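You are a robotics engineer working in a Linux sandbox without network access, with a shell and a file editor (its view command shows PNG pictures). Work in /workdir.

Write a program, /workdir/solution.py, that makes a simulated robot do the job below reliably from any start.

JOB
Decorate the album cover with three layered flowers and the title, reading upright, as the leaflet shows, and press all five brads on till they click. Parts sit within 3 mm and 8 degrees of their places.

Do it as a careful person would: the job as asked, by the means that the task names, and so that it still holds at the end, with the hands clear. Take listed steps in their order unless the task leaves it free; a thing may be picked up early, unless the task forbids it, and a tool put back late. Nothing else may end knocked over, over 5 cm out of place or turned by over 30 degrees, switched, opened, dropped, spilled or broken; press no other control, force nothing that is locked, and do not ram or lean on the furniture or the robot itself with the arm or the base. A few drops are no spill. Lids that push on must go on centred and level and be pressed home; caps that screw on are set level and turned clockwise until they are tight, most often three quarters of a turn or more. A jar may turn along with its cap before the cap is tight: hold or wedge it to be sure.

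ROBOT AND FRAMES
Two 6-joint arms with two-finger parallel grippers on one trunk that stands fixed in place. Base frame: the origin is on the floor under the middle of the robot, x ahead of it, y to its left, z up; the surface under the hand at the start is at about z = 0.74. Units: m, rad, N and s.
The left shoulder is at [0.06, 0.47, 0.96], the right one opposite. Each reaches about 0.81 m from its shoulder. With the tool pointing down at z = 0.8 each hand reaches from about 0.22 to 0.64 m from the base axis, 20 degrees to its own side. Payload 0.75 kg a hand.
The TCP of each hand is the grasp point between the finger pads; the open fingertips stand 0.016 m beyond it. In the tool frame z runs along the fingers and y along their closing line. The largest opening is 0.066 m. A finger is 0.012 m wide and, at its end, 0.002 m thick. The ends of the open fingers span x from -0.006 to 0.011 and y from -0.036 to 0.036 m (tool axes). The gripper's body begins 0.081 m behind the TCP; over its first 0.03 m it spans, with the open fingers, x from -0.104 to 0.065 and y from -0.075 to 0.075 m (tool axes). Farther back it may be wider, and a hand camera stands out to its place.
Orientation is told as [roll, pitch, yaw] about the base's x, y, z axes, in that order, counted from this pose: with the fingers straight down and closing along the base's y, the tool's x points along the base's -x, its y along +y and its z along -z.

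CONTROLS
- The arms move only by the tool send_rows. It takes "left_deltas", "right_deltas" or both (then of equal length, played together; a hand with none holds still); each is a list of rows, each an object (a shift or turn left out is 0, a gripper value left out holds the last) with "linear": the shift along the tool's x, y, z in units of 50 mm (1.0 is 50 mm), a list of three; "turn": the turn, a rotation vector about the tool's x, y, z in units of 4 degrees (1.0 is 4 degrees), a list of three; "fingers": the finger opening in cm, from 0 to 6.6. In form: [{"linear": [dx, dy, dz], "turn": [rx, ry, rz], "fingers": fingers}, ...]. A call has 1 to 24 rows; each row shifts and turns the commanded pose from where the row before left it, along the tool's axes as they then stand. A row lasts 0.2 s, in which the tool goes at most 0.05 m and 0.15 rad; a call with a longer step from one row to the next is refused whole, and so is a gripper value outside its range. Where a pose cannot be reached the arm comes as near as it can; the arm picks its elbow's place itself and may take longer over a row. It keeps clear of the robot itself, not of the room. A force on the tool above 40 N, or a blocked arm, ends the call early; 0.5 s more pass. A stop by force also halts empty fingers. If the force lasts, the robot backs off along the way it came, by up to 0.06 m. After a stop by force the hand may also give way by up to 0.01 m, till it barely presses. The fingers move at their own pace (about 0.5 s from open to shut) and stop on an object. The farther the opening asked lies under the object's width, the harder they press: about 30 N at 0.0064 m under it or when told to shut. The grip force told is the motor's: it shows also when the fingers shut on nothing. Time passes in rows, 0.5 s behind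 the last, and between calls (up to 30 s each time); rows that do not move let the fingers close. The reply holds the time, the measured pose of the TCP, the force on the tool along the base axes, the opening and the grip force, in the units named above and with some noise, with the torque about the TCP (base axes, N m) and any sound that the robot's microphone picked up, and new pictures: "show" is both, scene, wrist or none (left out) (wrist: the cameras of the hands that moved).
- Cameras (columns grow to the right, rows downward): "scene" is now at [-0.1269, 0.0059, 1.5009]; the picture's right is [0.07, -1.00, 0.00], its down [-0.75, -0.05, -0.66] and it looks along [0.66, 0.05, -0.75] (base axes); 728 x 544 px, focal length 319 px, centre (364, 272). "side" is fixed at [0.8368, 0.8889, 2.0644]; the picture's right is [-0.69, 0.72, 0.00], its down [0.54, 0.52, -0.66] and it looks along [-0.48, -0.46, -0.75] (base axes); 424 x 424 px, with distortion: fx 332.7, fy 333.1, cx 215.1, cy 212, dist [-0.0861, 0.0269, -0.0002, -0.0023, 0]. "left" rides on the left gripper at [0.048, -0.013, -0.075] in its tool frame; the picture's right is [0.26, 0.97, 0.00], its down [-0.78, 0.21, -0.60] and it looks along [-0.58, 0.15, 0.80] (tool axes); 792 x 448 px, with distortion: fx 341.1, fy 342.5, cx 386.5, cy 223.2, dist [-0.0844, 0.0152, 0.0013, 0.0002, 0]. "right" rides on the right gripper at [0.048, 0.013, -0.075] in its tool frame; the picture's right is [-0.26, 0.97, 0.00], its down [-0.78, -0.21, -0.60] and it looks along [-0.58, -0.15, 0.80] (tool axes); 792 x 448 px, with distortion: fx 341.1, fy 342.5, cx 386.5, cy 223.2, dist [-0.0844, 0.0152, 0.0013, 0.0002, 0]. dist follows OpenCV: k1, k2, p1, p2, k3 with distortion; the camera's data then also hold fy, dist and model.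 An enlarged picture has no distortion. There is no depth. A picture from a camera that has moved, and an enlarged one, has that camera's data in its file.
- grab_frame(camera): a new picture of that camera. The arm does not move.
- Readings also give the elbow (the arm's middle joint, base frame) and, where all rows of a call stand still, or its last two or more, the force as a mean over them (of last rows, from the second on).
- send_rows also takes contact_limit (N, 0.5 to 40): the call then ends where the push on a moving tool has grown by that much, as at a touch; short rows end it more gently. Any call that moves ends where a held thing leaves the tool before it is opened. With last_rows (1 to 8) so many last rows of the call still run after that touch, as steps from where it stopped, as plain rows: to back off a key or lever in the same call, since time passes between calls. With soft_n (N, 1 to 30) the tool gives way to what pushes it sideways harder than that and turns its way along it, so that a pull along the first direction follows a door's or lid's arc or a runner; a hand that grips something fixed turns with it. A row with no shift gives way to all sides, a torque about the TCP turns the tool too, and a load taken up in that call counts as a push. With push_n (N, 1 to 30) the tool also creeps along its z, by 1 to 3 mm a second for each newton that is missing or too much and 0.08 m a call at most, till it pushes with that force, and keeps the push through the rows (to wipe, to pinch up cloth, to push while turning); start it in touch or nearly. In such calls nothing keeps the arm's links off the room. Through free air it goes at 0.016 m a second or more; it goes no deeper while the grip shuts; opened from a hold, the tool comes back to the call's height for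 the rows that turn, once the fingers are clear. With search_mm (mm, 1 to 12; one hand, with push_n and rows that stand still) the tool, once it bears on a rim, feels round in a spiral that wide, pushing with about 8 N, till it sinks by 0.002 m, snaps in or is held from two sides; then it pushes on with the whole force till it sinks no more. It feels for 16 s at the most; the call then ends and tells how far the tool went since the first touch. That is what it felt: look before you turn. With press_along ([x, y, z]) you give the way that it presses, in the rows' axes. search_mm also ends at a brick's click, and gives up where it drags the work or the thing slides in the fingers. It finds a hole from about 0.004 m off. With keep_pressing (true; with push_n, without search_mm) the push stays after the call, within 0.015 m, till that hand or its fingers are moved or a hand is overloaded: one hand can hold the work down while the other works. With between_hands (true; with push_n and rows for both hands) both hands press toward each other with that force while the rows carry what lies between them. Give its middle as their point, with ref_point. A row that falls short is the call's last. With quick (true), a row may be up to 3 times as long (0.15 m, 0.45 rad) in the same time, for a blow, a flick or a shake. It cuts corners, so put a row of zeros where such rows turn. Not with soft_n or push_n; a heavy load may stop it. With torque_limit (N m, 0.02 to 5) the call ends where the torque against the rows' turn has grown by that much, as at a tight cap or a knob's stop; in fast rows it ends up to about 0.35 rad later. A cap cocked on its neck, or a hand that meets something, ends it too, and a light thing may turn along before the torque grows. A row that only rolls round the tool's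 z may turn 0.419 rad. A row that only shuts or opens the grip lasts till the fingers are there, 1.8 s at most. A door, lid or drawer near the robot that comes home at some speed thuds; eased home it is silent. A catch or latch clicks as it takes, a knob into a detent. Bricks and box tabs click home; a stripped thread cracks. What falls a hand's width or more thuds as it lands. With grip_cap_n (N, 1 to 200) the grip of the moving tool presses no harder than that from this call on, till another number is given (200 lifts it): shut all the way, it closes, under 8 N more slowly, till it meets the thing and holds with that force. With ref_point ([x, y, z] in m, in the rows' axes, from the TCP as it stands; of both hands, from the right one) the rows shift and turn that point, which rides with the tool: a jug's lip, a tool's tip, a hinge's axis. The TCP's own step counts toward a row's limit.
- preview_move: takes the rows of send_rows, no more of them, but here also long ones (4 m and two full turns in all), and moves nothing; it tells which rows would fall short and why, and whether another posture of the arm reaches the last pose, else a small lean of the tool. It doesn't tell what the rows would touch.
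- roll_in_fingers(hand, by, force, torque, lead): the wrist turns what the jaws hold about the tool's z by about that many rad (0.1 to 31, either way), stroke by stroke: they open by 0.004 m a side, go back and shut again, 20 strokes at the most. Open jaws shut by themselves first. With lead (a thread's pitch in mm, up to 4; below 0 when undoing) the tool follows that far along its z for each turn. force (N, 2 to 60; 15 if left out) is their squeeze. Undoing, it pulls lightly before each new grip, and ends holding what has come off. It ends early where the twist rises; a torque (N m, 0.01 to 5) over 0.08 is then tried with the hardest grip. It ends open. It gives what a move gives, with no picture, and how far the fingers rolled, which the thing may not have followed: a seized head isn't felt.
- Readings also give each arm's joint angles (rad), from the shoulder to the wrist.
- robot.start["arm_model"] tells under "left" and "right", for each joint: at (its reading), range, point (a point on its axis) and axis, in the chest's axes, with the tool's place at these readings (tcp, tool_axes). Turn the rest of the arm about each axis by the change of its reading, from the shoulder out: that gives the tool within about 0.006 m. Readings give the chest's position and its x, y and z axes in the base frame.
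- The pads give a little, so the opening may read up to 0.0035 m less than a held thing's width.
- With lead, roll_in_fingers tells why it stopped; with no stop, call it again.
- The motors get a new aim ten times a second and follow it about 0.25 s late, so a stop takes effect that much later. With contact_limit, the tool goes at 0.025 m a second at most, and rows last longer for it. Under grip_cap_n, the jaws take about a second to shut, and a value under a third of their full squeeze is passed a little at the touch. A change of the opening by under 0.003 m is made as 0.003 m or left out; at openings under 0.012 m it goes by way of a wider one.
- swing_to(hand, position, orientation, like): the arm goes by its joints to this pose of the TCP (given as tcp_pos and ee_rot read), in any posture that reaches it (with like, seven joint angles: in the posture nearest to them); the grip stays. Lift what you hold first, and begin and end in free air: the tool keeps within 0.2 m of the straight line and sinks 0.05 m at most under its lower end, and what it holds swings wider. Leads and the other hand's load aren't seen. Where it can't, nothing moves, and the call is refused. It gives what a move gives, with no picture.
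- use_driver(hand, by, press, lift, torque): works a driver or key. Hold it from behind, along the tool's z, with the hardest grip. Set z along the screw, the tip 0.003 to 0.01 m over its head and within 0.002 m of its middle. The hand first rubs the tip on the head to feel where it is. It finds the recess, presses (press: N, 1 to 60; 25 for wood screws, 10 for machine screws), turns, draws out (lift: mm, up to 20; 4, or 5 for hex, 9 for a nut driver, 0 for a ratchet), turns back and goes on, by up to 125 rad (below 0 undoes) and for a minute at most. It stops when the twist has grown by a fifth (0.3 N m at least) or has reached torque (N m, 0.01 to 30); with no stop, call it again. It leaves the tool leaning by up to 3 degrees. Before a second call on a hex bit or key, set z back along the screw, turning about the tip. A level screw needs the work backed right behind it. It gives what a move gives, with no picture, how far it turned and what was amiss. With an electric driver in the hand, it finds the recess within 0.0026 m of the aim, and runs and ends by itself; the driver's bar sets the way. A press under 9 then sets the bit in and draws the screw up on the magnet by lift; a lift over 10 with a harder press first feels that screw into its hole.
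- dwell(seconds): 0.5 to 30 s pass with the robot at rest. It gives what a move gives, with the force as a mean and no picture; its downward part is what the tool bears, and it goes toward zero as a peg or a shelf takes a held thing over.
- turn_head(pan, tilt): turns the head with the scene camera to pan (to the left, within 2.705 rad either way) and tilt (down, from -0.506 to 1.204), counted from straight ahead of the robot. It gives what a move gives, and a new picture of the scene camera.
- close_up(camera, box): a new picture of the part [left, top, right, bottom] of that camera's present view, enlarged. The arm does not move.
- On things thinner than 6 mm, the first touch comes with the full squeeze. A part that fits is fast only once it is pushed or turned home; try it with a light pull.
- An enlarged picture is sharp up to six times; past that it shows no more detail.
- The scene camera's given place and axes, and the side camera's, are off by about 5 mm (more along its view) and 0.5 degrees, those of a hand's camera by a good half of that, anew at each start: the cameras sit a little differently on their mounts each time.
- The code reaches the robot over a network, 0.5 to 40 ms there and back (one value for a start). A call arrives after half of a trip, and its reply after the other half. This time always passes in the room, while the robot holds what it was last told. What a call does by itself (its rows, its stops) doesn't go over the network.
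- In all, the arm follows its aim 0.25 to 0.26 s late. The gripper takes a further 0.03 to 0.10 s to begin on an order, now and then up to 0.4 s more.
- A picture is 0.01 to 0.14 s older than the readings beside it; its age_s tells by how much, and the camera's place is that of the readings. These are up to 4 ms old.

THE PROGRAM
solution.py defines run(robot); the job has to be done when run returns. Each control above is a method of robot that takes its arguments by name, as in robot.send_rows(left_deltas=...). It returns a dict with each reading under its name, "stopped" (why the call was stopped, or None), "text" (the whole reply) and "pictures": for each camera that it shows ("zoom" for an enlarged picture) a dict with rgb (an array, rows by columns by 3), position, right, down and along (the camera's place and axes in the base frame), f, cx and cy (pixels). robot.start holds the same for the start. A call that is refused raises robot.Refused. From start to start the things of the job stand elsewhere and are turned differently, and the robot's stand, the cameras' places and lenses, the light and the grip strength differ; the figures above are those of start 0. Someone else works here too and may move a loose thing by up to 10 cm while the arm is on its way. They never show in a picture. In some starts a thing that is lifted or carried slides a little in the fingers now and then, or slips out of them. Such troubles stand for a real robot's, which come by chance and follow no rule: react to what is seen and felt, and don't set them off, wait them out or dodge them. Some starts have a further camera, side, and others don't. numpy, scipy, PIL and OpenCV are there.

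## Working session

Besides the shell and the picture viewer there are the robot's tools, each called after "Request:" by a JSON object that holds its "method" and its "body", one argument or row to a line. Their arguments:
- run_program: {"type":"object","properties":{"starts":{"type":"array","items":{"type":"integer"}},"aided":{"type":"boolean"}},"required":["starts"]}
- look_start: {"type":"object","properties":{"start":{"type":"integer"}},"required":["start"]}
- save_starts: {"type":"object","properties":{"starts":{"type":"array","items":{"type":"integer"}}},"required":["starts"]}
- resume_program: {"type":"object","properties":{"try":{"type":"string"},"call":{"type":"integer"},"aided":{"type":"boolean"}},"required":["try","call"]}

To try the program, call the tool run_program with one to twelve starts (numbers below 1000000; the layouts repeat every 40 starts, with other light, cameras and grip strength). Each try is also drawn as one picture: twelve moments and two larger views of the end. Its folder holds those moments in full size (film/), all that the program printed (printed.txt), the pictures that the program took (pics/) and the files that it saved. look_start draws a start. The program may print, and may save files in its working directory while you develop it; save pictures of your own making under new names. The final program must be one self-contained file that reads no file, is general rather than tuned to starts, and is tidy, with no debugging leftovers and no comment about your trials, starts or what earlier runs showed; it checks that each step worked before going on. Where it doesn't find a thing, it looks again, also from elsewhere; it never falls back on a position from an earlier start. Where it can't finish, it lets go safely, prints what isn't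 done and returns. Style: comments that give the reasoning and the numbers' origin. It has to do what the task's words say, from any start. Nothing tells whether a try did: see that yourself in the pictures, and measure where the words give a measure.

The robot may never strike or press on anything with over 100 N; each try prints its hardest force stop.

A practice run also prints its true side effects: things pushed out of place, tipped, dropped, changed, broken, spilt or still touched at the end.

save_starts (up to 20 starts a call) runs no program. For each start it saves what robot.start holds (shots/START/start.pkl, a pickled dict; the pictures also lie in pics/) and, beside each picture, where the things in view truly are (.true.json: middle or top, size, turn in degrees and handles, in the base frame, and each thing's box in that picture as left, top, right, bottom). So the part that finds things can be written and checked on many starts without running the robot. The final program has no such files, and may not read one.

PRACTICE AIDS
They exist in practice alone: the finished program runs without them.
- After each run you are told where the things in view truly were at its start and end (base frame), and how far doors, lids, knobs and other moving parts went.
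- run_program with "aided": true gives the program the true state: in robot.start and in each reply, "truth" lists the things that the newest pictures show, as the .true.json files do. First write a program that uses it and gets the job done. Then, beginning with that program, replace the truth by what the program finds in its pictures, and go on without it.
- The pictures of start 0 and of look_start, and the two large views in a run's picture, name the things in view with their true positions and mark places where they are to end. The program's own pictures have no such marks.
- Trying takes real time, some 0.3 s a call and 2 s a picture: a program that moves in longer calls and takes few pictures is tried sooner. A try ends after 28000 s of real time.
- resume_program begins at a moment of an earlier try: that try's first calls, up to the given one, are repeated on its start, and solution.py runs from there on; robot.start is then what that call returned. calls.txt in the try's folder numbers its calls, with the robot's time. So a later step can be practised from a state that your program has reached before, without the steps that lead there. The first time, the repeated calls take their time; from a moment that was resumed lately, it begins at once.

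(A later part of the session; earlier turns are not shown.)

```bash
cd /workdir; cat src/a_geometry.py src/b_arm.py
```

```text
"""Decorate the album cover: three layered flowers, the title plate and five brads.

The arms are soft and their readings are off by millimetres and degrees, while a hole has to
meet a post within little more than a millimetre. So nothing is done by dead reckoning:

* The head camera maps the board: its printed grid, the ferns on the cover, posts and parts.
* Each hand picture is matched to that map, which tells where the hand truly is. The readings
  are corrected from these sightings and then bridge the last few centimetres.
* Each part is measured where it lies, again in the fingers, and once more in its place.

Lengths are in mm and angles in rad, headings and tilts in degrees. Poses are 4 x 4 matrices,
mostly in the board's frame: origin in the middle of its top, x away from the robot, z up.
"""
import itertools
from collections import namedtuple

import cv2
import numpy as np
from numpy.linalg import inv, norm
from scipy.ndimage import gaussian_filter1d
from scipy.optimize import linear_sum_assignment
from scipy.spatial.transform import Rotation


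class Trouble(Exception):
    """A step did not work out; the caller looks again and tries anew."""


# ---------------------------------------------------------------------------------------------
# Geometry
# ---------------------------------------------------------------------------------------------

X, Y, Z = range(3)


def frame(rotation, position):
    pose = np.eye(4)
    pose[:3, :3], pose[:3, 3] = rotation, position
    return pose


def shift(x, y, z):
    return frame(np.eye(3), (x, y, z))


def turn(axis, angle):
    """The turn about a coordinate axis; an array of angles gives an array of poses."""
    pose = np.tile(np.eye(4), np.shape(angle) + (1, 1))
    a, b = (axis + 1) % 3, (axis + 2) % 3
    pose[..., a, a] = pose[..., b, b] = np.cos(angle)
    pose[..., b, a], pose[..., a, b] = np.sin(angle), -np.sin(angle)
    return pose


def apply(pose, points):
    return np.asarray(points, float) @ pose[:3, :3].T + pose[:3, 3]


def twist(pose):
    """Shift and rotation vector of a pose."""
    return np.r_[pose[:3, 3], Rotation.from_matrix(pose[:3, :3]).as_rotvec()]


def from_twist(values):
    return frame(Rotation.from_rotvec(values[3:]).as_matrix(), values[:3])


def nudged(pose, values):
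    """The pose shifted, and turned about its own origin, along the outer axes."""
    return frame(from_twist(values)[:3, :3] @ pose[:3, :3], pose[:3, 3] + values[:3])


def between(start, end, count):
    """So many even steps along the straight way, the last one being `end`."""
    step = twist(inv(start) @ end) / count
    return [start @ from_twist(step * k) for k in range(1, count + 1)]


def at_height(pose, z):
    return shift(0, 0, z - pose[Z, 3]) @ pose


def apart(one, other):
    """The level distance between two poses."""
    return norm(one[:2, 3] - other[:2, 3])


def yaw_of(pose):
    return np.arctan2(-pose[X, Y], pose[Y, Y])


def wrapped(angle, period=2 * np.pi):
    return (angle + period / 2) % period - period / 2


def ring(radius, z, count=48):
    angle = np.arange(count) * 2 * np.pi / count
    return np.c_[radius * np.cos(angle), radius * np.sin(angle), np.full(count, float(z))]


def attitude(heading, tilt):
    """The tool leaning by `tilt`, fingers toward `heading`, with the hand camera on top.

    At a tilt of 30 degrees that camera looks straight down on what the fingers hold.
    """
    return turn(Z, np.radians(heading)) @ turn(Y, -np.radians(tilt)) @ turn(X, np.pi)


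def camera_below(toe):
    """Whether the tool leans the other way; the camera then sees little of the work."""
    return toe[Z, X] < -0.1


# ---------------------------------------------------------------------------------------------
# Arms
# ---------------------------------------------------------------------------------------------

class Chain:
    """Kinematics of one arm in the base frame; the dimensions are those of its arm_model."""

    UPPER, FORE, HAND = 305.85, 300.0, 199.74
    RAISED = 1.3748                     # slope of the upper arm when the shoulder reads zero

    def __init__(self, hand):
        self.sign = -1 if hand == "left" else 1     # the left arm counts its rolls backward
        self.shoulder = np.array([60.2, -470.0 * self.sign, 959.9])

    def links(self, q):
        """The TCP's pose, and a point and the direction of each joint's axis."""
        joints = ((Z, q[0], 0), (Y, q[1] - self.RAISED, self.UPPER),
                  (Y, q[2] + self.RAISED - np.pi / 2, self.FORE),
                  (X, q[3], 0), (Y, q[4], 0), (X, q[5], self.HAND))
        pose, points, axes = shift(*self.shoulder), [], []
        for axis, angle, length in joints:
            sign = 1 if axis == Y else self.sign
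            points.append(pose[:3, 3])
            axes.append(sign * pose[:3, axis])
            pose = pose @ turn(axis, sign * angle) @ shift(length, 0, 0)
        return pose @ turn(Y, np.pi / 2), np.array(points), np.array(axes)

    def pose(self, q):
        return self.links(q)[0]

    def jacobian(self, q):
        """Shift and turn of the TCP, along the tool's axes, per rad of each joint."""
        pose, points, axes = self.links(q)
        return np.c_[np.cross(axes, pose[:3, 3] - points) @ pose[:3, :3], axes @ pose[:3, :3]].T

    def joints(self, pose):
        """Joint angles for one or many TCP poses, elbow up; out of reach the arm is straight."""
        wrist = pose[..., :3, 3] - self.HAND * pose[..., :3, Z] - self.shoulder
        waist = np.arctan2(wrist[..., Y], wrist[..., X])
        excess = (wrist ** 2).sum(-1) - self.UPPER ** 2 - self.FORE ** 2
        bend = np.arccos(np.clip(excess / (2 * self.UPPER * self.FORE), -1, 1))
        slope = (np.arctan2(wrist[..., Z], norm(wrist[..., :2], axis=-1))
                 + np.arctan2(self.FORE * np.sin(bend), self.UPPER + self.FORE * np.cos(bend)))
        rest = turn(Y, slope - bend) @ turn(Z, -waist) @ pose @ turn(Y, -np.pi / 2)
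        return np.stack([self.sign * waist, self.RAISED - slope, bend + np.pi / 2 - self.RAISED,
                         self.sign * np.arctan2(rest[..., Y, X], -rest[..., Z, X]),
                         np.arccos(np.clip(rest[..., X, X], -1, 1)),
                         self.sign * np.arctan2(rest[..., X, Y], rest[..., X, Z])], -1)


class Calibration:
    """Where the tool truly is at given joint readings, learnt from the hand's pictures.

    A Gaussian process: each joint has an offset that drifts with the posture, and the board and
    the camera's mount are a little off. It is exact at the latest sighting.
    """

    JOINTS = np.array([0.015, 0.01, 0.01, 0.045, 0.04, 0.045])  # the tool is off by 2 to 6 degrees
    BOARD = np.diag([8.0, 8.0, 3.0]) ** 2               # the head camera's error at the board
    MOUNT = np.diag([3.0] * 3 + [0.008] * 3) ** 2
    NOISE = np.diag([0.5] * 3 + [0.004] * 3) ** 2

    def __init__(self, chain):
        self.chain = chain
        self.sightings = []
        self.postures = self.pulls = np.zeros((0, 6))
        self.base = self.flange = np.eye(4)

    def kinship(self, q):
        """How much a joint's offset in these postures has in common with that in each sighted one."""
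        return 1 + 0.1 * np.exp(-((q[..., None, :5] - self.postures[:, :5]) ** 2).sum(-1))

    def add(self, q, tool):
        """At these readings the TCP was seen in this pose."""
        reading = self.chain.pose(q)
        self.sightings = self.sightings[-49:] + [
            (q, self.chain.jacobian(q) * self.JOINTS, np.eye(6, 3) @ reading[:3, :3].T, twist(inv(reading) @ tool))]
        self.postures, jacobians, axes, errors = (np.vstack(column) for column in zip(*self.sightings))
        count = len(self.sightings)
        table = (np.kron(self.kinship(self.postures), np.ones((6, 6))) * (jacobians @ jacobians.T)
                 + axes @ self.BOARD @ axes.T + np.tile(self.MOUNT, (count, count))
                 + np.kron(np.eye(count), self.NOISE))
        weights = np.linalg.solve(table, errors.ravel())
        self.pulls = (jacobians * weights[:, None]).reshape(count, 6, 6).sum(1) * self.JOINTS
        self.base = shift(*self.BOARD @ axes.T @ weights)
        self.flange = self.flange @ inv(self.pose(q)) @ tool

    def true(self, q):
        return q + self.kinship(q) @ self.pulls

    def pose(self, q):
        return self.base @ self.chain.pose(self.true(q)) @ self.flange

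    def joints(self, tool):
        true = self.chain.joints(inv(self.base) @ tool @ inv(self.flange))
        q = true
        for _ in range(3):
            q = true - self.kinship(q) @ self.pulls
        q[..., 5] = wrapped(q[..., 5])
        return q


class Arm:
    """One arm, steered by its "toe": the point midway between the fingertips' lower corners."""

    WIDEST = 66.0
    PARKED = np.array([0.1, -0.35, 2.3, 0, 1.0, -2.6])      # beside the head camera's view of the board
    # The joints' ranges; the elbow's ends just short of straight, where it would flip over.
    LOWEST = np.array([-3.05, -1.81, 0.25, -3.05, -1.83, -3.05])
    HIGHEST = np.array([3.05, 1.22, 3.1, 3.05, 2.19, 3.05])
    # Weight and friction hold each joint this far (mrad) short of its aim after it has moved down
    # its scale, and after it has moved up; measured with the elbow nearly straight, and folded.
    ELBOWS = (0.7, 2.3)
    LAGS = np.array([[[-3, -56, -15, -3, -5, -4], [3, -7, 0, 4, 3, 4]],
                     [[-3, -37, -11, -3, -5, -4], [3, -1, 6, 4, 4, 4]]])
    STIFFNESS = np.array([130, 230, 230, 80, 140, 10]) * 1000.0         # N mm per rad

    def __init__(self, robot, hand):
        self.robot, self.hand = robot, hand
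        self.chain = Chain(hand)
        self.calibration = Calibration(self.chain)
        self.board = np.eye(4)                      # the board's pose, once it has been found
        self.toe = shift(-2, 0, 16)                 # from the TCP; measured in the first pictures
        self.grey = None                            # the board's colour in this hand's camera
        self.load = None                            # the held part's pose, in the toe's frame
        self.clicks = 0                             # how many have been heard during its moves
        self.take(robot.start)
        self.aim = self.reading                     # the commanded pose of the TCP
        self.rows = 0                               # how many have been added to it since it was set
        camera = inv(self.reading) @ told_pose(robot.start["pictures"][hand])
        self.mount = frame(camera[:3, :3], (48, 13 * self.chain.sign, -75))

    def take(self, reply):
        """Keep the readings of a reply."""
        self.reply = reply
        angles = Rotation.from_euler("xyz", reply[self.hand + "_ee_rot"])
        self.reading = frame(angles.as_matrix() @ np.diag([-1, 1, -1]),
                             1000 * np.array(reply[self.hand + "_tcp_pos"]))
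        self.q = self.chain.joints(self.reading)
        self.width = 1000 * reply[self.hand + "_width"]
        self.clicks += any(sound in str(reply.get("heard")) for sound in ("click", "snap"))

    def call(self, control, **arguments):
        """Gives why the call was stopped or refused, or None."""
        try:
            self.take(control(**arguments))
        except self.robot.Refused as refusal:
            return refusal
        if self.reply["stopped"]:
            self.aim, self.rows = self.reading, np.inf
        return self.reply["stopped"]

    def swing(self, aim):
        """Let the robot find its own way to a pose of the TCP (base frame). Unlike rows, which
        count from the commanded pose, this sets that pose anew."""
        angles = Rotation.from_matrix(aim[:3, :3] @ np.diag([-1, 1, -1])).as_euler("xyz")
        failure = self.call(self.robot.swing_to, hand=self.hand, position=(aim[:3, 3] / 1000).tolist(),
                            orientation=angles.tolist(), like=np.insert(self.chain.joints(aim), 2, 0).tolist())
        if not failure:
            self.aim, self.rows = aim, 0
        return failure

    @property
    def tool(self):
        return inv(self.board) @ self.calibration.pose(self.q)

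    @property
    def pose(self):
        return self.tool @ self.toe

    @property
    def carried(self):
        return self.pose @ self.load

    def sighted(self, camera):
        """Learn from a picture that has shown the hand camera's true pose."""
        self.calibration.add(self.q, self.board @ camera @ inv(self.mount))

    def joints_for(self, pose):
        """The joint readings at which the toe truly has this pose."""
        return self.calibration.joints(self.board @ pose @ inv(self.toe))

    def send(self, aims, fingers=None, **options):
        """Lead the commanded TCP through these poses (base frame), within the limits of a row."""
        rows = []
        for aim in aims:
            way = twist(inv(self.aim) @ aim)
            for pose in between(self.aim, aim, 1 + int(max(norm(way[:3]) / 49, norm(way[3:]) / 0.148))):
                step = twist(inv(self.aim) @ pose).round(9)
                rows.append({"linear": (step[:3] / 50).tolist(),
                             "turn": (np.degrees(step[3:]) / 4).tolist()})
                self.aim = pose
        if fingers is not None:
            rows[0]["fingers"] = float(np.clip(fingers, 0, self.WIDEST)) / 10
        self.rows += len(rows)
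        for first in range(0, len(rows), 24):
            failure = self.call(self.robot.send_rows, **{self.hand + "_deltas": rows[first:first + 24]}, **options)
            if failure:
                self.swing(shift(0, 0, 20) @ self.reading)      # a stop leaves the commanded pose unknown
                raise Trouble(f"the {self.hand} arm did not get through ({failure})")

    def follow(self, path, trim=0, **options):
        """Go through these joint angles, aiming ahead of each joint by as much as it lags."""
        aims, way = [], np.zeros(6)
        for before, q, more in zip([self.q] + path, path, np.broadcast_to(trim, (len(path), 6))):
            way = np.clip(way + (q - before) / 0.001, -1, 1)
            down, up = np.apply_along_axis(lambda lags: np.interp(q[2], self.ELBOWS, lags), 0, self.LAGS)
            lead = (up + down + way * (up - down)) / 2000 + more
            aims.append(self.chain.pose(np.clip(q + lead, self.LOWEST, self.HIGHEST)))
        self.send(aims, **options)

    def outward(self, spot):
        """The level way from the shoulder to a spot."""
        return spot - apply(inv(self.board), self.chain.shoulder)[:2]

    def facing(self, spot):
        """The heading at which the hand gets to this spot most easily."""
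        outward = self.outward(spot)
        return np.degrees(np.arctan2(outward[Y], outward[X])) + 25 * self.chain.sign

    def reaches(self, pose):
        q = self.joints_for(pose)
        return (self.LOWEST < q).all() and (q < self.HIGHEST).all()

    def line(self, goal, step=20.0, **options):
        """Move the toe along a straight line."""
        way = twist(inv(self.pose) @ goal)
        count = 1 + int(max(norm(way[:3]) / step, norm(way[3:]) / 0.1))
        path = self.joints_for(np.array(between(self.pose, goal, count)))
        self.follow(list(self.q + wrapped(path - self.q)), **options)

    def travel(self, goal, **options):
        """Go a long way by the joints, which keeps them in range, and never dip on the way."""
        if self.rows > 200:             # their small errors add up, to a millimetre in 2000 rows
            self.swing(self.aim)
        start, end = self.q, self.joints_for(goal)
        heights = self.pose[Z, 3], goal[Z, 3]
        # With the camera on top the last joint is near one end of its range; to get to the other
        # end the hand spins once round, which swings the fingers and their load lower.
        arch = 45 if abs(end[5] - start[5]) > 2 else 0
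        count = 2 + int(max(norm(goal[:3, 3] - self.pose[:3, 3]) / 42, abs(end - start).max() / 0.14))
        path = []
        for share in np.arange(1, count) / count:
            q = start + share * (end - start)
            height = (inv(self.board) @ self.calibration.pose(q) @ self.toe)[Z, 3]
            wanted = np.interp(share, (0, 1), heights) + arch * min(1, 5 * share, 5 - 5 * share)
            path.append(self.chain.joints(shift(0, 0, max(0, wanted - height)) @ self.chain.pose(q)))
        self.follow(path + [end], **options)

    def settle(self, goal, across, height, angle=0.03, point=(0, 0, 0), above=0.0, patience=7):
        """Correct until `point` (toe frame) is this close to where the goal puts it.

        With `above`, it stops so much higher, on the arc along which `sink` leads to the goal.
        Every move lands a little off, and the big joints move in jerks. So each correction
        uses the lightest joints that can make it, at the price of a slight lean.
        If it takes more than `patience` of them, the hand is touching something or nearly
        stretched, and less and less has to do.
        """
        tolerance = np.array([across, across, height, angle, angle, angle])
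        weights = np.array([3, 3, 1.5, 1, 1, 1])
        shear, trim = np.eye(6), np.zeros(6)
        if above:
            arc = self.slopes(point)[:, 1]
            shear[:2, Z] = -arc[:2] / arc[Z]
        for tries in range(20):
            now, wanted = self.pose @ shift(*point), goal @ shift(*point)
            miss = shear @ np.r_[wanted[:3, 3] - now[:3, 3], twist(wanted @ inv(now))[3:]]
            miss = (miss + (0, 0, above, 0, 0, 0)) / tolerance
            if max(norm(miss[:2]), abs(miss[Z]), norm(miss[3:])) < max(1, tries / patience):
                return
            slopes = shear @ self.slopes(point) / tolerance[:, None]
            for joints in ([3, 4, 5], [0, 3, 4, 5], [0, 2, 3, 4, 5], list(range(6))):
                step = np.zeros(6)
                step[joints] = np.linalg.pinv(slopes[:, joints] * weights[:, None]) @ (miss * weights)
                if norm(miss - slopes @ step) < 0.8:
                    break
            aimed = self.q + step
            self.follow([aimed], trim)
            trim = np.clip(trim + 0.3 * (aimed - self.q), -0.012, 0.012)
        raise Trouble(f"the {self.hand} hand does not come to rest where it should")

    def sink(self, depth, **options):
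        """Lower the hand by the shoulder alone: the other joints stay put and add no errors."""
        step = np.eye(6)[1] * -depth / self.slopes((0, 0, 0))[Z, 1]
        self.follow([self.q + share * step for share in (0.25, 0.5, 0.75, 1)], **options)

    def press(self, spot, forces):
        """Push straight down on a spot with these forces, one after the other.

        The shoulder does the pushing. The other joints aim ahead by as much as the push would
        bend them, so that their friction holds them, and steer against any drift.
        """
        slopes = self.slopes((0, 0, 0))
        back = np.linalg.solve(slopes[:3, :3], [*(spot - self.pose)[:2, 3], 0])
        trim = np.outer(forces, -slopes[Z] / self.STIFFNESS) + np.r_[(2, 1, 2) * back, 0, 0, 0]
        self.follow([self.q + (0, 0.002, 0, 0, 0, 0)] * len(forces), trim)

    def slopes(self, point):
        """Shift and turn of `point` (toe frame), along the board's axes, per rad of each joint."""
        _, points, axes = self.chain.links(self.calibration.true(self.q))
        base = inv(self.board) @ self.calibration.base
        axes = axes @ base[:3, :3].T
        return np.c_[np.cross(axes, apply(self.pose, point) - apply(base, points)), axes].T

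    def park(self):
        """Go to the side, from well above the work."""
        if abs(self.q - self.PARKED).max() > 0.2:
            if self.pose[Z, 3] < 90:
                self.line(at_height(self.pose, 100))
            if self.swing(self.chain.pose(self.PARKED)):
                raise Trouble(f"the {self.hand} arm finds no way to the side")
```

```bash
cd /workdir; sed -n 1,270p src/f_job.py
```

```text
# ---------------------------------------------------------------------------------------------
# The job
# ---------------------------------------------------------------------------------------------

# From the leaflet: about where each flower's post is, and its colours from the bottom up.
FLOWERS = [((90, 45), ("yellow", "orange", "white")),
           ((95, -55), ("red", "pink", "yellow")),
           ((-15, 58), ("white", "brown", "teal"))]
TITLE_POSTS = [(-10, -8), (-10, -82)]
FLOWER_TIP, TITLE_TIP = 22.0, 12.0
ALLOWED_SKEW = 8.0                      # degrees, as the job says; the posts see to its 3 mm
# The higher a layer lies on the post, the less room is left for the fingertips under it.
LAYERS = {"large": Rosette(26.0, 8, (25.24, 1.03, 0.25, -0.23), grip_depth=5.5),
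          "medium": Rosette(19.7, 7, (19.30, 0.79, 0, -0.14), grip_depth=5.0),
          "small": Rosette(14.1, 6, (13.80, 0.55, -0.13), grip_depth=4.5)}


# The middles of the head camera's enlarged pictures, each 210 by 260.
TILES = list(itertools.product((-70, 110), (230, 0, -230)))
# What the head camera cannot see is most likely right behind the board's far edge.
BLIND_SPOT = shift(BOARD_HALF[X], -200, 0)


def try_in_turn(step, *choices):
    """Try a step with one choice of arguments after the other, until it works."""
    for arguments in choices[:-1]:
        try:
            return step(*arguments)
        except Trouble as trouble:
            print(f"Looking again: {trouble}.")
    return step(*choices[-1])


class Job:
    def __init__(self, robot):
        self.robot = robot
        self.arms = [Arm(robot, hand) for hand in ("left", "right")]
        self.board = self.map = self.overview = None
        self.parts, self.posts = [], []

    # ----- Looking -----

    def zoom(self, points):
        """An enlarged picture of the head camera that holds these points."""
        pixels, size = self.overview.project(points), self.overview.size
        half = (np.ptp(pixels, axis=0) / size).max() * size / 2
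        middle = np.clip((pixels.min(0) + pixels.max(0)) / 2, half, size - half)
        box = np.r_[middle - half, middle + half].round().astype(int).tolist()
        return View(self.robot.close_up(camera="scene", box=box)["pictures"]["zoom"], self.overview.pose)

    def tiles(self):
        """The whole board and its rim, enlarged, with the arms out of the way."""
        for arm in self.arms:
            arm.park()
        return [self.zoom(np.array(list(itertools.product((x - 105, x + 105), (y - 130, y + 130), [0]))))
                for x, y in TILES]

    def map_board(self, pan, tilt):
        """Find the board, its marks, the posts and the parts, with the head turned like this."""
        for arm in self.arms:
            arm.park()
        picture = self.robot.turn_head(pan=pan, tilt=tilt)["pictures"]["scene"]
        rough = find_board(picture)
        if rough is None:
            raise Trouble("the album cover is not to be seen")
        self.overview = View(picture, inv(rough) @ told_pose(picture))
        views = self.tiles()
        self.map = BoardMap(views)
        self.overview.pose = views[0].pose
        seen = told_pose(picture) @ inv(self.overview.pose)
        self.board = shift(*seen[:2, 3], TABLE_HEIGHT + BOARD_THICKNESS) @ turn(Z, yaw_of(seen))
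        for arm in self.arms:
            arm.board = self.board
        self.list_parts(views)
        self.survey(views)

    def find_post(self, views, near, tip):
        foot = Part("post", Disc(5.65), "cream", shift(*near, COVER_TOP), tip)
        view = min(views, key=lambda view: view.off_centre(foot.place[:3, 3]))
        found = foot.sightings(view, near, 15, [COVER_TOP])
        if not found:
            raise Trouble("a post is not where the leaflet shows it")
        self.posts.append(Block(found[0][0], 0, 0, 2.5, tip))
        return found[0][0]

    def list_parts(self, views):
        """The parts in the leaflet's order: layer by layer, then the title, then the brads."""
        self.parts, self.posts = [], []
        posts = [self.find_post(views, near, FLOWER_TIP) for near, _ in FLOWERS]
        for layer, (size, shape) in enumerate(LAYERS.items()):
            for post, (_, colours) in zip(posts, FLOWERS):
                self.parts.append(Part(f"{size} {colours[layer]} rosette", shape, colours[layer],
                                       post @ shift(0, 0, (layer + 0.5) * shape.height), FLOWER_TIP))
        left, right = (self.find_post(views, near, TITLE_TIP) for near in TITLE_POSTS)
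        along = (left - right)[:3, 3]
        place = (left + right) / 2 @ turn(Z, np.arctan2(-along[X], along[Y])) @ shift(0, 0, Title.height / 2)
        self.parts.append(Part("title", Title(), "cream", place, TITLE_TIP))
        seats = ([(post @ shift(0, 0, len(LAYERS) * Rosette.height), FLOWER_TIP) for post in posts]
                 + [(post @ shift(0, 0, Title.height), TITLE_TIP) for post in (left, right)])
        brad = Brad()
        for number, (seat, tip) in enumerate(seats, 1):
            self.parts.append(Part(f"brad {number}", brad, "copper", seat @ shift(0, 0, Brad.height / 2), tip))

    def is_new(self, shape, pose):
        """Whether a find is a loose part, and neither a finished one nor an empty stand."""
        if isinstance(shape, Brad) and norm(pose[:2, 3] - STANDS, axis=1).min() < 9:
            return False
        return not any(part.done and part.shape is shape and apart(part.place, pose) < 10 for part in self.parts)

    def survey(self, views):
        """Find the parts that are still loose in the head camera's pictures."""
        for shape, kin in itertools.groupby([part for part in self.parts if not part.done], lambda part: part.shape):
            kin = list(kin)
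            finds = [find for part in (kin[:1] if isinstance(shape, Brad) else kin)
                     for view, middle in zip(views, TILES)
                     for find in part.sightings(view, middle, 140, [6], 8 if isinstance(shape, Brad) else 2)]
            taken = [part.place for part in self.parts if part.done and part.shape is shape]
            finds = [(pose, quality, view) for pose, quality, view in distinct(finds) if self.is_new(shape, pose)
                     and all(apart(view.slid(pose, place[Z, 3]), place) > 8 for place in taken)]
            # Parts of one shape share out the finds by colour, which keeps orange and brown apart.
            gaps = np.array([[part.off_colour(view, pose) - 0.02 * quality + 1e-4 * rank for pose, quality, view in finds]
                             for rank, part in enumerate(kin)])
            for part in kin:
                part.known = False
            for row, column in zip(*linear_sum_assignment(np.minimum(gaps, 0.09))):
                if gaps[row, column] < 0.09:
                    pose, _, view = finds[column]
                    kin[row].seen_at(view, pose)
        NOTE('survey', parts=[(p.name, p.pose if p.known else None, p.place) for p in self.parts], pics=[v.index for v in views], pose=views[0].pose, B=self.board)

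    def look(self, arm, **options):
        """A picture from the hand at rest, matched to the map; the arm learns from it where it is."""
        arm.send([arm.aim], show="wrist", **options)
        view = View(arm.reply["pictures"][arm.hand], arm.tool @ arm.mount)
        first = not arm.calibration.sightings
        Fingers(arm.width).hide(view, arm.pose)
        try:
            self.map.register([view], 45 if first else 11)
            before = arm.pose  # dev
            arm.sighted(view.pose)
            NOTE('look', hand=arm.hand, index=view.index, jump=(arm.pose - before)[:3, 3], cam=view.pose)
            arm.grey = view.grey
        except Trouble:
            NOTE('blind', hand=arm.hand, index=view.index)
            if first:
                raise
            view.pose, view.grey = arm.tool @ arm.mount, arm.grey   # off the map the readings must do
        return view

    def clear_way_for(self, arm):
        for other in self.arms:
            if other is not arm:
                other.park()

    def look_from_above(self, arm, spot, height):
        self.clear_way_for(arm)
        outward = arm.outward(spot)
        # For a far spot the hand leans more, which takes it farther and turns its camera outward.
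        tilt = np.interp(norm(outward), (650, 750), (30, 46))
        distance = min(norm(outward), 550 + 216 * np.sin(np.radians(tilt)))
        toe = spot - outward * (1 - distance / norm(outward))
        self.lift(arm)
        arm.travel(shift(*toe, height) @ attitude(arm.facing(spot), tilt), fingers=Arm.WIDEST)
        return self.look(arm)

    def nearest_arm(self, spot):
        return min(self.arms, key=lambda arm: norm(arm.outward(spot)))

    def calibrate(self, arm, x):
        """The first sightings, over the ferns, which unlike the grid don't repeat."""
        views = [self.look_from_above(arm, spot, height)
                 for spot, height in (((x, -50 * arm.chain.sign), 80), ((60 - x, 0), 55))]
        toe, quality = max((measure_toe(view, arm) for view in views), key=lambda fit: fit[1])
        NOTE('toe', hand=arm.hand, toe=toe, quality=quality)
        if quality < 0.5:
            raise Trouble(f"the {arm.hand} hand's fingertips are not seen")
        arm.toe = toe
        # The camera tells the fingertips' distance only roughly; a light touch on the board tells
        # it well. They touch about 1 mm before the corners that the pictures show.
        spot = free_spots(Brad(), [arm], self.blocks(None))[0] + (0, 0, 1)
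        touch = shift(*spot) @ attitude(arm.facing(spot[:2]), 30)
        arm.travel(at_height(touch, HOVER), fingers=Brad.width)
        self.set_down(arm, touch)
        view = self.look(arm)
        NOTE('touch', hand=arm.hand, miss=arm.pose[Z, 3] - spot[Z], force=arm.reply[arm.hand + '_force'])
        if abs(arm.pose[Z, 3] - spot[Z]) < 7:
            arm.toe = inv(arm.tool) @ view.slid(arm.pose, spot[Z])
        self.lift(arm)

    def locate(self, part, view, around, reach):
        """Look for the part near a pose, in a hand's picture. Tells whether it is there."""
        others = [other.pose for other in self.parts
                  if other is not part and other.shape is part.shape and other.known]
        levels = {around[Z, 3] - half_height(part.shape, around), ground(around), ground(shift(20, 0, 0) @ around)}
        finds = [find for find in part.sightings(view, around[:2, 3], reach, levels, 4)
                 if self.is_new(part.shape, find[0]) and all(apart(find[0], other) > 8 for other in others)]
        if not finds and around is part.pose:       # glare, or a ground of like colour, may hide its own
            pose, quality = part.examine(view, around, expected=True)
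            finds = [(pose, quality, view)] * int(quality > 0.55)
        part.known = False
        if finds:
            pose, quality = part.fit(view, finds[0][0])
            sized, better = part.fit(view, pose, rise=3)
            hangs = part.shape.period and better > quality and sized[Z, 3] > pose[Z, 3] + 2.5
            part.seen_at(view, sized if hangs else pose)
            NOTE('found', name=part.name, pic=view.index, cam=view.pose, pose=part.pose, quality=quality, lean=float(np.degrees(np.arccos(min(1, pose[Z, Z])))), free=(sized, better))
        else:  # dev
            NOTE('missing', name=part.name, pic=view.index, cam=view.pose, pose=around)
        return part.known

    def find(self, part):
        """Look for a lost part: where it last was, then with the head, then all over with the hands."""
        last = BLIND_SPOT if part.pose is None else part.pose
        if self.locate(part, self.look_from_above(self.nearest_arm(last[:2, 3]), last[:2, 3], HOVER), last, 35):
            return True
        views = self.tiles()
        self.map.register(views, 5)
        self.survey(views)
        spots = np.array(list(itertools.product((150, 10, -130), (-330, -200, -70, 70, 200, 330))))
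        for spot in sorted(spots, key=lambda spot: norm(spot - last[:2, 3])):
            if not part.known:
                view = self.look_from_above(self.nearest_arm(spot), spot, 80)
                any(self.locate(part, view, shift(x, y, part.shape.height / 2), 38)
                    for x, y, _ in lattice(view.pose[:3, 3], 70, 70).reshape(-1, 3))
        return part.known

    # ----- Handling -----

    def blocks(self, moved):
        return fixtures(self.board) + self.posts + [
            Block(shift(*part.pose[:3, 3]) @ turn(Z, yaw_of(part.pose)), *part.shape.footprint,
                  part.pose[Z, 3] + half_height(part.shape, part.pose))
            for part in self.parts if part is not moved and part.known]

    def choose_brad(self, part):
        """The brads are all alike: give this post the one that is easiest to bring there."""
        def cost(brad):
            start = Station(brad.shape, brad.pose, self.arms, self.blocks(brad))
            return best_move(start, end, self.arms).cost, start.least_cost

        end = last_station(part, self.arms, self.blocks(None))
        loose = [brad for brad in self.parts if brad.shape is part.shape and brad.known and not brad.done]
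        best = min(loose, key=cost, default=part)
        part.pose, part.known, best.pose, best.known = best.pose, best.known, part.pose, part.known

    def approach(self, part, plan):
        """Plan a move and bring the hand over the part. Gives that move, and the grip as the toe's
        pose in the part's frame."""
        for _ in range(4):
            planned = part.pose
            move = plan(part, self.arms, self.blocks(part))
            if np.isinf(move.cost):
                raise Trouble(f"no hand gets at the {part.name}")
            NOTE('move', name=part.name, cost=move.cost, hand=move.arm.hand, take=move.take, put=move.put)
            arm, hover = move.arm, at_height(move.take, HOVER)
            self.clear_way_for(arm)
            if camera_below(hover):
                view = self.look_from_above(arm, planned[:2, 3], HOVER)
            else:
                arm.travel(hover, fingers=part.shape.width + 16)
                view = self.look(arm)
            if not self.locate(part, view, planned, 35):
                break
            change = twist(inv(planned) @ part.pose)
            if norm(change[:3]) < 3 and norm(change[3:]) < 0.15:
                if camera_below(hover):         # it looks far ahead, and needs the board in its view
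                    arm.travel(shift(-65, 0, 0) @ hover)
                    self.look(arm)
```

```bash
cd /workdir; sed -n 270,520p src/f_job.py; cat dev/rec.py
```

```text
                    self.look(arm)
                    arm.line(hover)
                return move, inv(planned) @ move.take
        raise Trouble(f"the {part.name} is no longer where it was seen")

    def pick(self, arm, part, grip):
        """Take hold of the part under the hand."""
        take = part.pose @ grip
        up = part.pose[:3, Z] if part.shape.period else np.eye(3)[Z]
        clear = part.pose[Z, 3] + half_height(part.shape, part.pose) + 10 - take[Z, 3]
        arm.line(shift(*clear * up) @ take, fingers=part.shape.width + 8)
        arm.settle(shift(*(clear - 3) * up) @ take, across=2, height=5)
        arm.line(shift(*2 * up) @ take, step=3)
        arm.settle(take, across=0.9, height=0.9, patience=4)
        before = arm.pose
        view = self.look(arm, fingers=0, grip_cap_n=part.shape.squeeze)
        pose, quality = part.fit(view, shift(0, 0, max(0, arm.pose[Z, 3] - before[Z, 3])) @ part.pose)
        NOTE('gripped', name=part.name, pic=view.index, cam=view.pose, pose=pose, quality=quality, free=part.fit(view, pose, rise=3), before=before, toe=arm.pose, take=take, width=arm.width)
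        if not part.held_at(arm.width):
            raise Trouble(f"the fingers have missed the {part.name}")
        arm.load = inv(arm.pose) @ pose

    def lift(self, arm):
        if arm.pose[Z, 3] < HOVER - 10:
            arm.sink(-6)
            arm.line(at_height(arm.pose, HOVER))

    def measure_load(self, arm, part):
        """Find the part in the fingers anew: it may have slid."""
        view = self.look(arm)
        expected = arm.carried
        rise = 0 if isinstance(part.shape, Brad) else 3
        pose, quality = part.fit(view, expected, rise=rise)
        if quality < 0.6:
            fits = [part.fit(view, rough @ turn(Z, angle), rise=rise) for angle in (0, -0.2, 0.2)
                    for rough in search(view, part.shape, part.colour, [expected, shift(0, 0, -rise) @ expected], 12, 1)]
            pose, quality = max([(pose, quality)] + fits, key=lambda fit: fit[1])
        NOTE('held', name=part.name, pic=view.index, cam=view.pose, pose=pose, quality=quality, free=part.fit(view, pose, rise=3), change=twist(inv(expected) @ pose)[[0, 1, 2, 5]] * (1, 1, 1, 57.3), width=arm.width, place=part.place)
        if quality < 0.4 or not part.held_at(arm.width):
            raise Trouble(f"the {part.name} does not sit in the fingers as it should")
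        arm.load = inv(arm.pose) @ pose

    def thread(self, arm, part):
        """Lower the held part's hole over the post's tip."""
        half = part.shape.height / 2
        on_tip = part.tip + half
        self.measure_load(arm, part)
        arm.line(at_height(part.goal(arm.carried), on_tip + 8) @ inv(arm.load), step=6)
        for _ in range(5):
            self.measure_load(arm, part)
            entry = at_height(part.goal(arm.carried), on_tip - 0.3) @ inv(arm.load)
            if not arm.reaches(entry):
                break
            # The title has to meet two posts at once, so it may hardly be turned.
            arm.settle(entry, across=0.55, height=2.2, angle=0.012 if isinstance(part.shape, Title) else 0.03,
                       point=apply(arm.load, (0, 0, -half)), above=4)
            above = arm.carried  # dev
            arm.sink(arm.carried[Z, 3] - on_tip + 5)
            if arm.carried[Z, 3] > on_tip - 2:
                arm.sink(6)
            NOTE('sunk', name=part.name, above=above, pose=arm.carried, place=part.place, tip=on_tip)
            self.measure_load(arm, part)
            if part.threaded(arm.carried) > 1.5 and apart(arm.carried, part.place) < 1.8:
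                return
            arm.sink(-6)
        raise Trouble(f"the {part.name} does not go onto its post")

    def lay_down(self, arm, part, level):
        """Lead a threaded part down toward this level, but keep the fingertips off the layer below."""
        goal = at_height(part.goal(arm.carried) @ inv(arm.load), level - part.shape.height / 2 + 2.5)
        if goal[Z, 3] < arm.pose[Z, 3] - 1.5:
            arm.line(goal, step=2)

    def set_down(self, arm, goal):
        """Lower the hand until its load, or a fingertip, rests lightly on the board."""
        arm.line(shift(0, 0, 8) @ goal, step=8)
        for _ in range(6):
            height = arm.pose[Z, 3]
            arm.sink(6)
            if height - arm.pose[Z, 3] < 1.5 and arm.pose[Z, 3] < goal[Z, 3] + 8:
                return

    def let_go(self, arm, part):
        # The arm eases off first, or it would jump and spin the part. That may lift it a little,
        # which a part that is only just threaded cannot afford.
        if arm.load is None or not 0 < part.threaded(arm.carried) < 4:
            arm.follow([arm.q])
        arm.load = None
        arm.send([arm.aim], fingers=arm.width + 10)
        self.lift(arm)

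    def carry(self, part, move, grip):
        """Bring a part to its place or to a spot on the way there, and look at the result."""
        arm = move.arm
        target = frame((move.put @ inv(grip))[:3, :3], move.station.pose[:3, 3])
        self.pick(arm, part, grip)
        if part.on_post():
            # It only has to be turned, clear of the layer below, which it would drag along.
            arm.sink(-3.5)
            goal = shift(*arm.carried[:3, 3]) @ turn(Z, yaw_of(target)) @ inv(arm.load)
            arm.line(at_height(goal, max(arm.pose[Z, 3], move.take[Z, 3] + 3)))
        else:
            self.lift(arm)
            arm.travel(at_height(target @ inv(arm.load), HOVER))
            if move.station.final:
                self.thread(arm, part)
                self.lay_down(arm, part, target[Z, 3])
            else:
                self.set_down(arm, target @ inv(arm.load))
        self.let_go(arm, part)
        part.pose = part.goal(target) if move.station.final else move.station.pose
        if camera_below(move.put):
            view = self.look_from_above(arm, target[:2, 3], HOVER)
        else:
            view = self.look(arm)
        self.locate(part, view, part.pose, 25)

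    def press_home(self, part):
        """Push on the head of a brad with both fingertips, harder and harder, till it clicks.

        In a grip it would slide between the fingers first. Push fits take 6 to 24 N.
        """
        move, grip = self.approach(part, best_touch)
        if not part.on_post():
            return
        # A loose brad stands 2 mm higher than a fast one, and the push draws the toe back by 1 mm.
        arm, head = move.arm, shift(0, 0, 2) @ part.pose @ grip
        toe = head @ shift(1, 0, 0)
        arm.line(shift(0, 0, 7) @ toe, step=6, fingers=PRESSING_GAP)
        arm.settle(toe, across=0.8, height=2.2, angle=0.05, above=3.5)
        arm.sink(arm.pose[Z, 3] - toe[Z, 3] + 4)
        for force in range(6, 31, 4):
            if not self.clicked():
                arm.press(head, range(force - 3, force + 1))
                NOTE('press', force=force, clicks=arm.clicks, read=arm.reply[arm.hand + '_force'], pose=arm.pose, place=part.place)
            drift = turn(Z, -yaw_of(head)) @ (arm.pose - head)
            if norm(drift[:2, 3] / (3.3, 5)) > 1:
                break                   # so far off its middle, the brad only tips and jams
        self.lift(arm)
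        if not self.clicked():
            raise Trouble(f"the {part.name} does not click")

    def clicked(self):
        """Whether a brad has clicked since the last one that was finished."""
        return any(arm.clicks for arm in self.arms)

    def free_hands(self, part):
        """After a mishap: put what is still in the fingers on a free spot, and get clear."""
        for arm in self.arms:
            if arm.load is not None:
                part.pose = arm.carried
                arm.send([arm.aim] * 8)         # time for empty fingers to shut
                if arm.width > 2 and part.threaded(part.pose) <= 0:
                    self.lift(arm)
                    spot = free_spots(part.shape, [arm], self.blocks(part))[0]
                    heading = arm.facing(spot[:2]) + 180 * camera_below(arm.pose)
                    toe = shift(*spot) @ attitude(heading, np.degrees(np.arcsin(arm.pose[Z, X])))
                    arm.travel(at_height(toe, HOVER))
                    part.pose = at_height(toe @ arm.load, spot[Z] + half_height(part.shape, part.pose))
                    self.set_down(arm, part.pose @ inv(arm.load))
            if arm.load is not None or arm.pose[Z, 3] < HOVER - 10:
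                self.let_go(arm, part)

    def install(self, part):
        """Bring a part to its place; after each mishap it is looked for afresh."""
        fastens = isinstance(part.shape, Brad)
        if fastens:
            self.choose_brad(part)
        for arm in self.arms:
            arm.clicks = 0
        # At first half of the skew is kept in reserve; less, each time the part has to be turned.
        skew = ALLOWED_SKEW / 2
        for _ in range(14):
            try:
                self.free_hands(part)
                if not part.known and not self.find(part):
                    break
                if fastens and part.on_post():
                    self.press_home(part)
                elif not part.in_place(skew):
                    skew = min(skew + part.on_post(), ALLOWED_SKEW)
                    self.carry(part, *self.approach(part, next_move))
            except Trouble as trouble:
                print(f"Looking again: {trouble}.")
                NOTE('trouble', text=str(trouble))
                part.known = False
            part.done = self.clicked() if fastens else part.in_place(skew)
            if part.done:
                break
        self.free_hands(part)
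        if not part.done:
            raise Trouble(f"the {part.name} could not be put in its place")
        part.pose, part.known = part.place, True

    def is_straight(self, part, skew):
        """Look at a rosette on its post. As its petals are shallow, a bad look is checked by a second."""
        spot = part.place[:2, 3]
        for height in (HOVER, HOVER + 15):
            view = self.look_from_above(self.nearest_arm(spot), spot, height)
            pose, quality = part.fit(view, part.examine(view, part.place, expected=True)[0])
            if quality > 0.45:
                part.seen_at(view, part.place @ turn(Z, yaw_of(pose)))
            if part.in_place(skew):
                return True
        return False

    def straighten(self, skew):
        """A jolt of the cover can spin a rosette. Turn back those that are more askew than this,
        each flower from the bottom up, because the upper layers ride along."""
        rosettes = sorted((part for part in self.parts if isinstance(part.shape, Rosette)),
                          key=lambda part: tuple(part.place[:3, 3]))
        for _ in range(3):
            untouched = True
            for part in rosettes:
                if not self.is_straight(part, skew):
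                    part.done = untouched = False
                    self.install(part)
            if untouched:
                return

    def work(self):
        try_in_turn(self.map_board, (0, 0.9), (0.3, 0.85), (-0.3, 0.85), (0, 0.7))
        for arm in reversed(self.arms):
            try_in_turn(self.calibrate, (arm, -10), (arm, 20), (arm, 50))
        # Under a brad the layers are hard to turn singly, so the check before the brads is stricter.
        for brads, skew in ((False, ALLOWED_SKEW - 2), (True, ALLOWED_SKEW)):
            for part in self.parts:
                if isinstance(part.shape, Brad) == brads:
                    self.install(part)
            try_in_turn(self.straighten, (skew,), (skew,))


def run(robot):
    job = Job(robot)
    try:
        job.work()
    except Trouble as trouble:
        print(f"Stopped: {trouble}.")
        print("Not done:", ", ".join(part.name for part in job.parts if not part.done) or "everything")
    for arm in job.arms:
        try:
            arm.park()
        except Trouble as trouble:
            print(f"Not parked: {trouble}.")
    job.tiles()  # dev
import pickle, time, traceback
LOG=[]
def NOTE(tag,**d):
    LOG.append(dict(tag=tag,call=Recorder.n,npic=Recorder.npic,**d))
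    if tag=='trouble' and sum(e['tag']=='trouble' and 'no longer' not in e['text'] for e in LOG)>=8 or Recorder.n>1200 and tag=='move': raise RuntimeError('dev limit')
class Recorder:
    n=0; npic=0
    def __init__(s,robot):
        s.r=robot; s.start=robot.start; s.Refused=robot.Refused; s.spent={}
        NOTE('start',reply=s.slim(robot.start,False))
    def slim(s,reply,count=True):
        d={k:v for k,v in reply.items() if k not in('pictures','arm_model')}
        d['pictures']={}
        for c,p in (reply.get('pictures') or {}).items():
            if count: p['index']=Recorder.npic; Recorder.npic+=1
            d['pictures'][c]={k:v for k,v in p.items() if k!='rgb'}
        return d
    def __getattr__(s,name):
        def call(**kw):
            t=time.time(); Recorder.n+=1; reply=getattr(s.r,name)(**kw); key=name+('+pic' if reply.get('pictures') else '')
            s.spent[key]=s.spent.get(key,np.zeros(2))+[1,time.time()-t]
            NOTE('call',name=name,kw=kw,reply=s.slim(reply)); return reply
        return call
_follow=Arm.follow
def follow(self,path,trim=0,**kw):
    lag=trim
    q0=self.q
    try: _follow(self,path,lag,**kw)
    finally: NOTE('follow',hand=self.hand,q0=q0,goal=path[-1],prev=([q0]+path)[-2],n=len(path),aim=self.chain.joints(self.aim),q=self.q,lag=lag,kw=kw,pose=self.pose,width=self.width,who=[f.name for f in traceback.extract_stack()[-5:-1]])
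Arm.follow=follow
_vinit=View.__init__
def vinit(self,picture,pose): _vinit(self,picture,pose); self.index=picture.get('index')
View.__init__=vinit
_run=run
def run(robot):
    r=Recorder(robot); t=time.time(); c=time.process_time()
    try: _run(r)
    except Exception: print(traceback.format_exc()[-500:])
    finally:
        pickle.dump(LOG,open('log.pkl','wb'))
        print('real',round(time.time()-t),'cpu',round(time.process_time()-c),{k:v.round().astype(int).tolist() for k,v in r.spent.items()})
```

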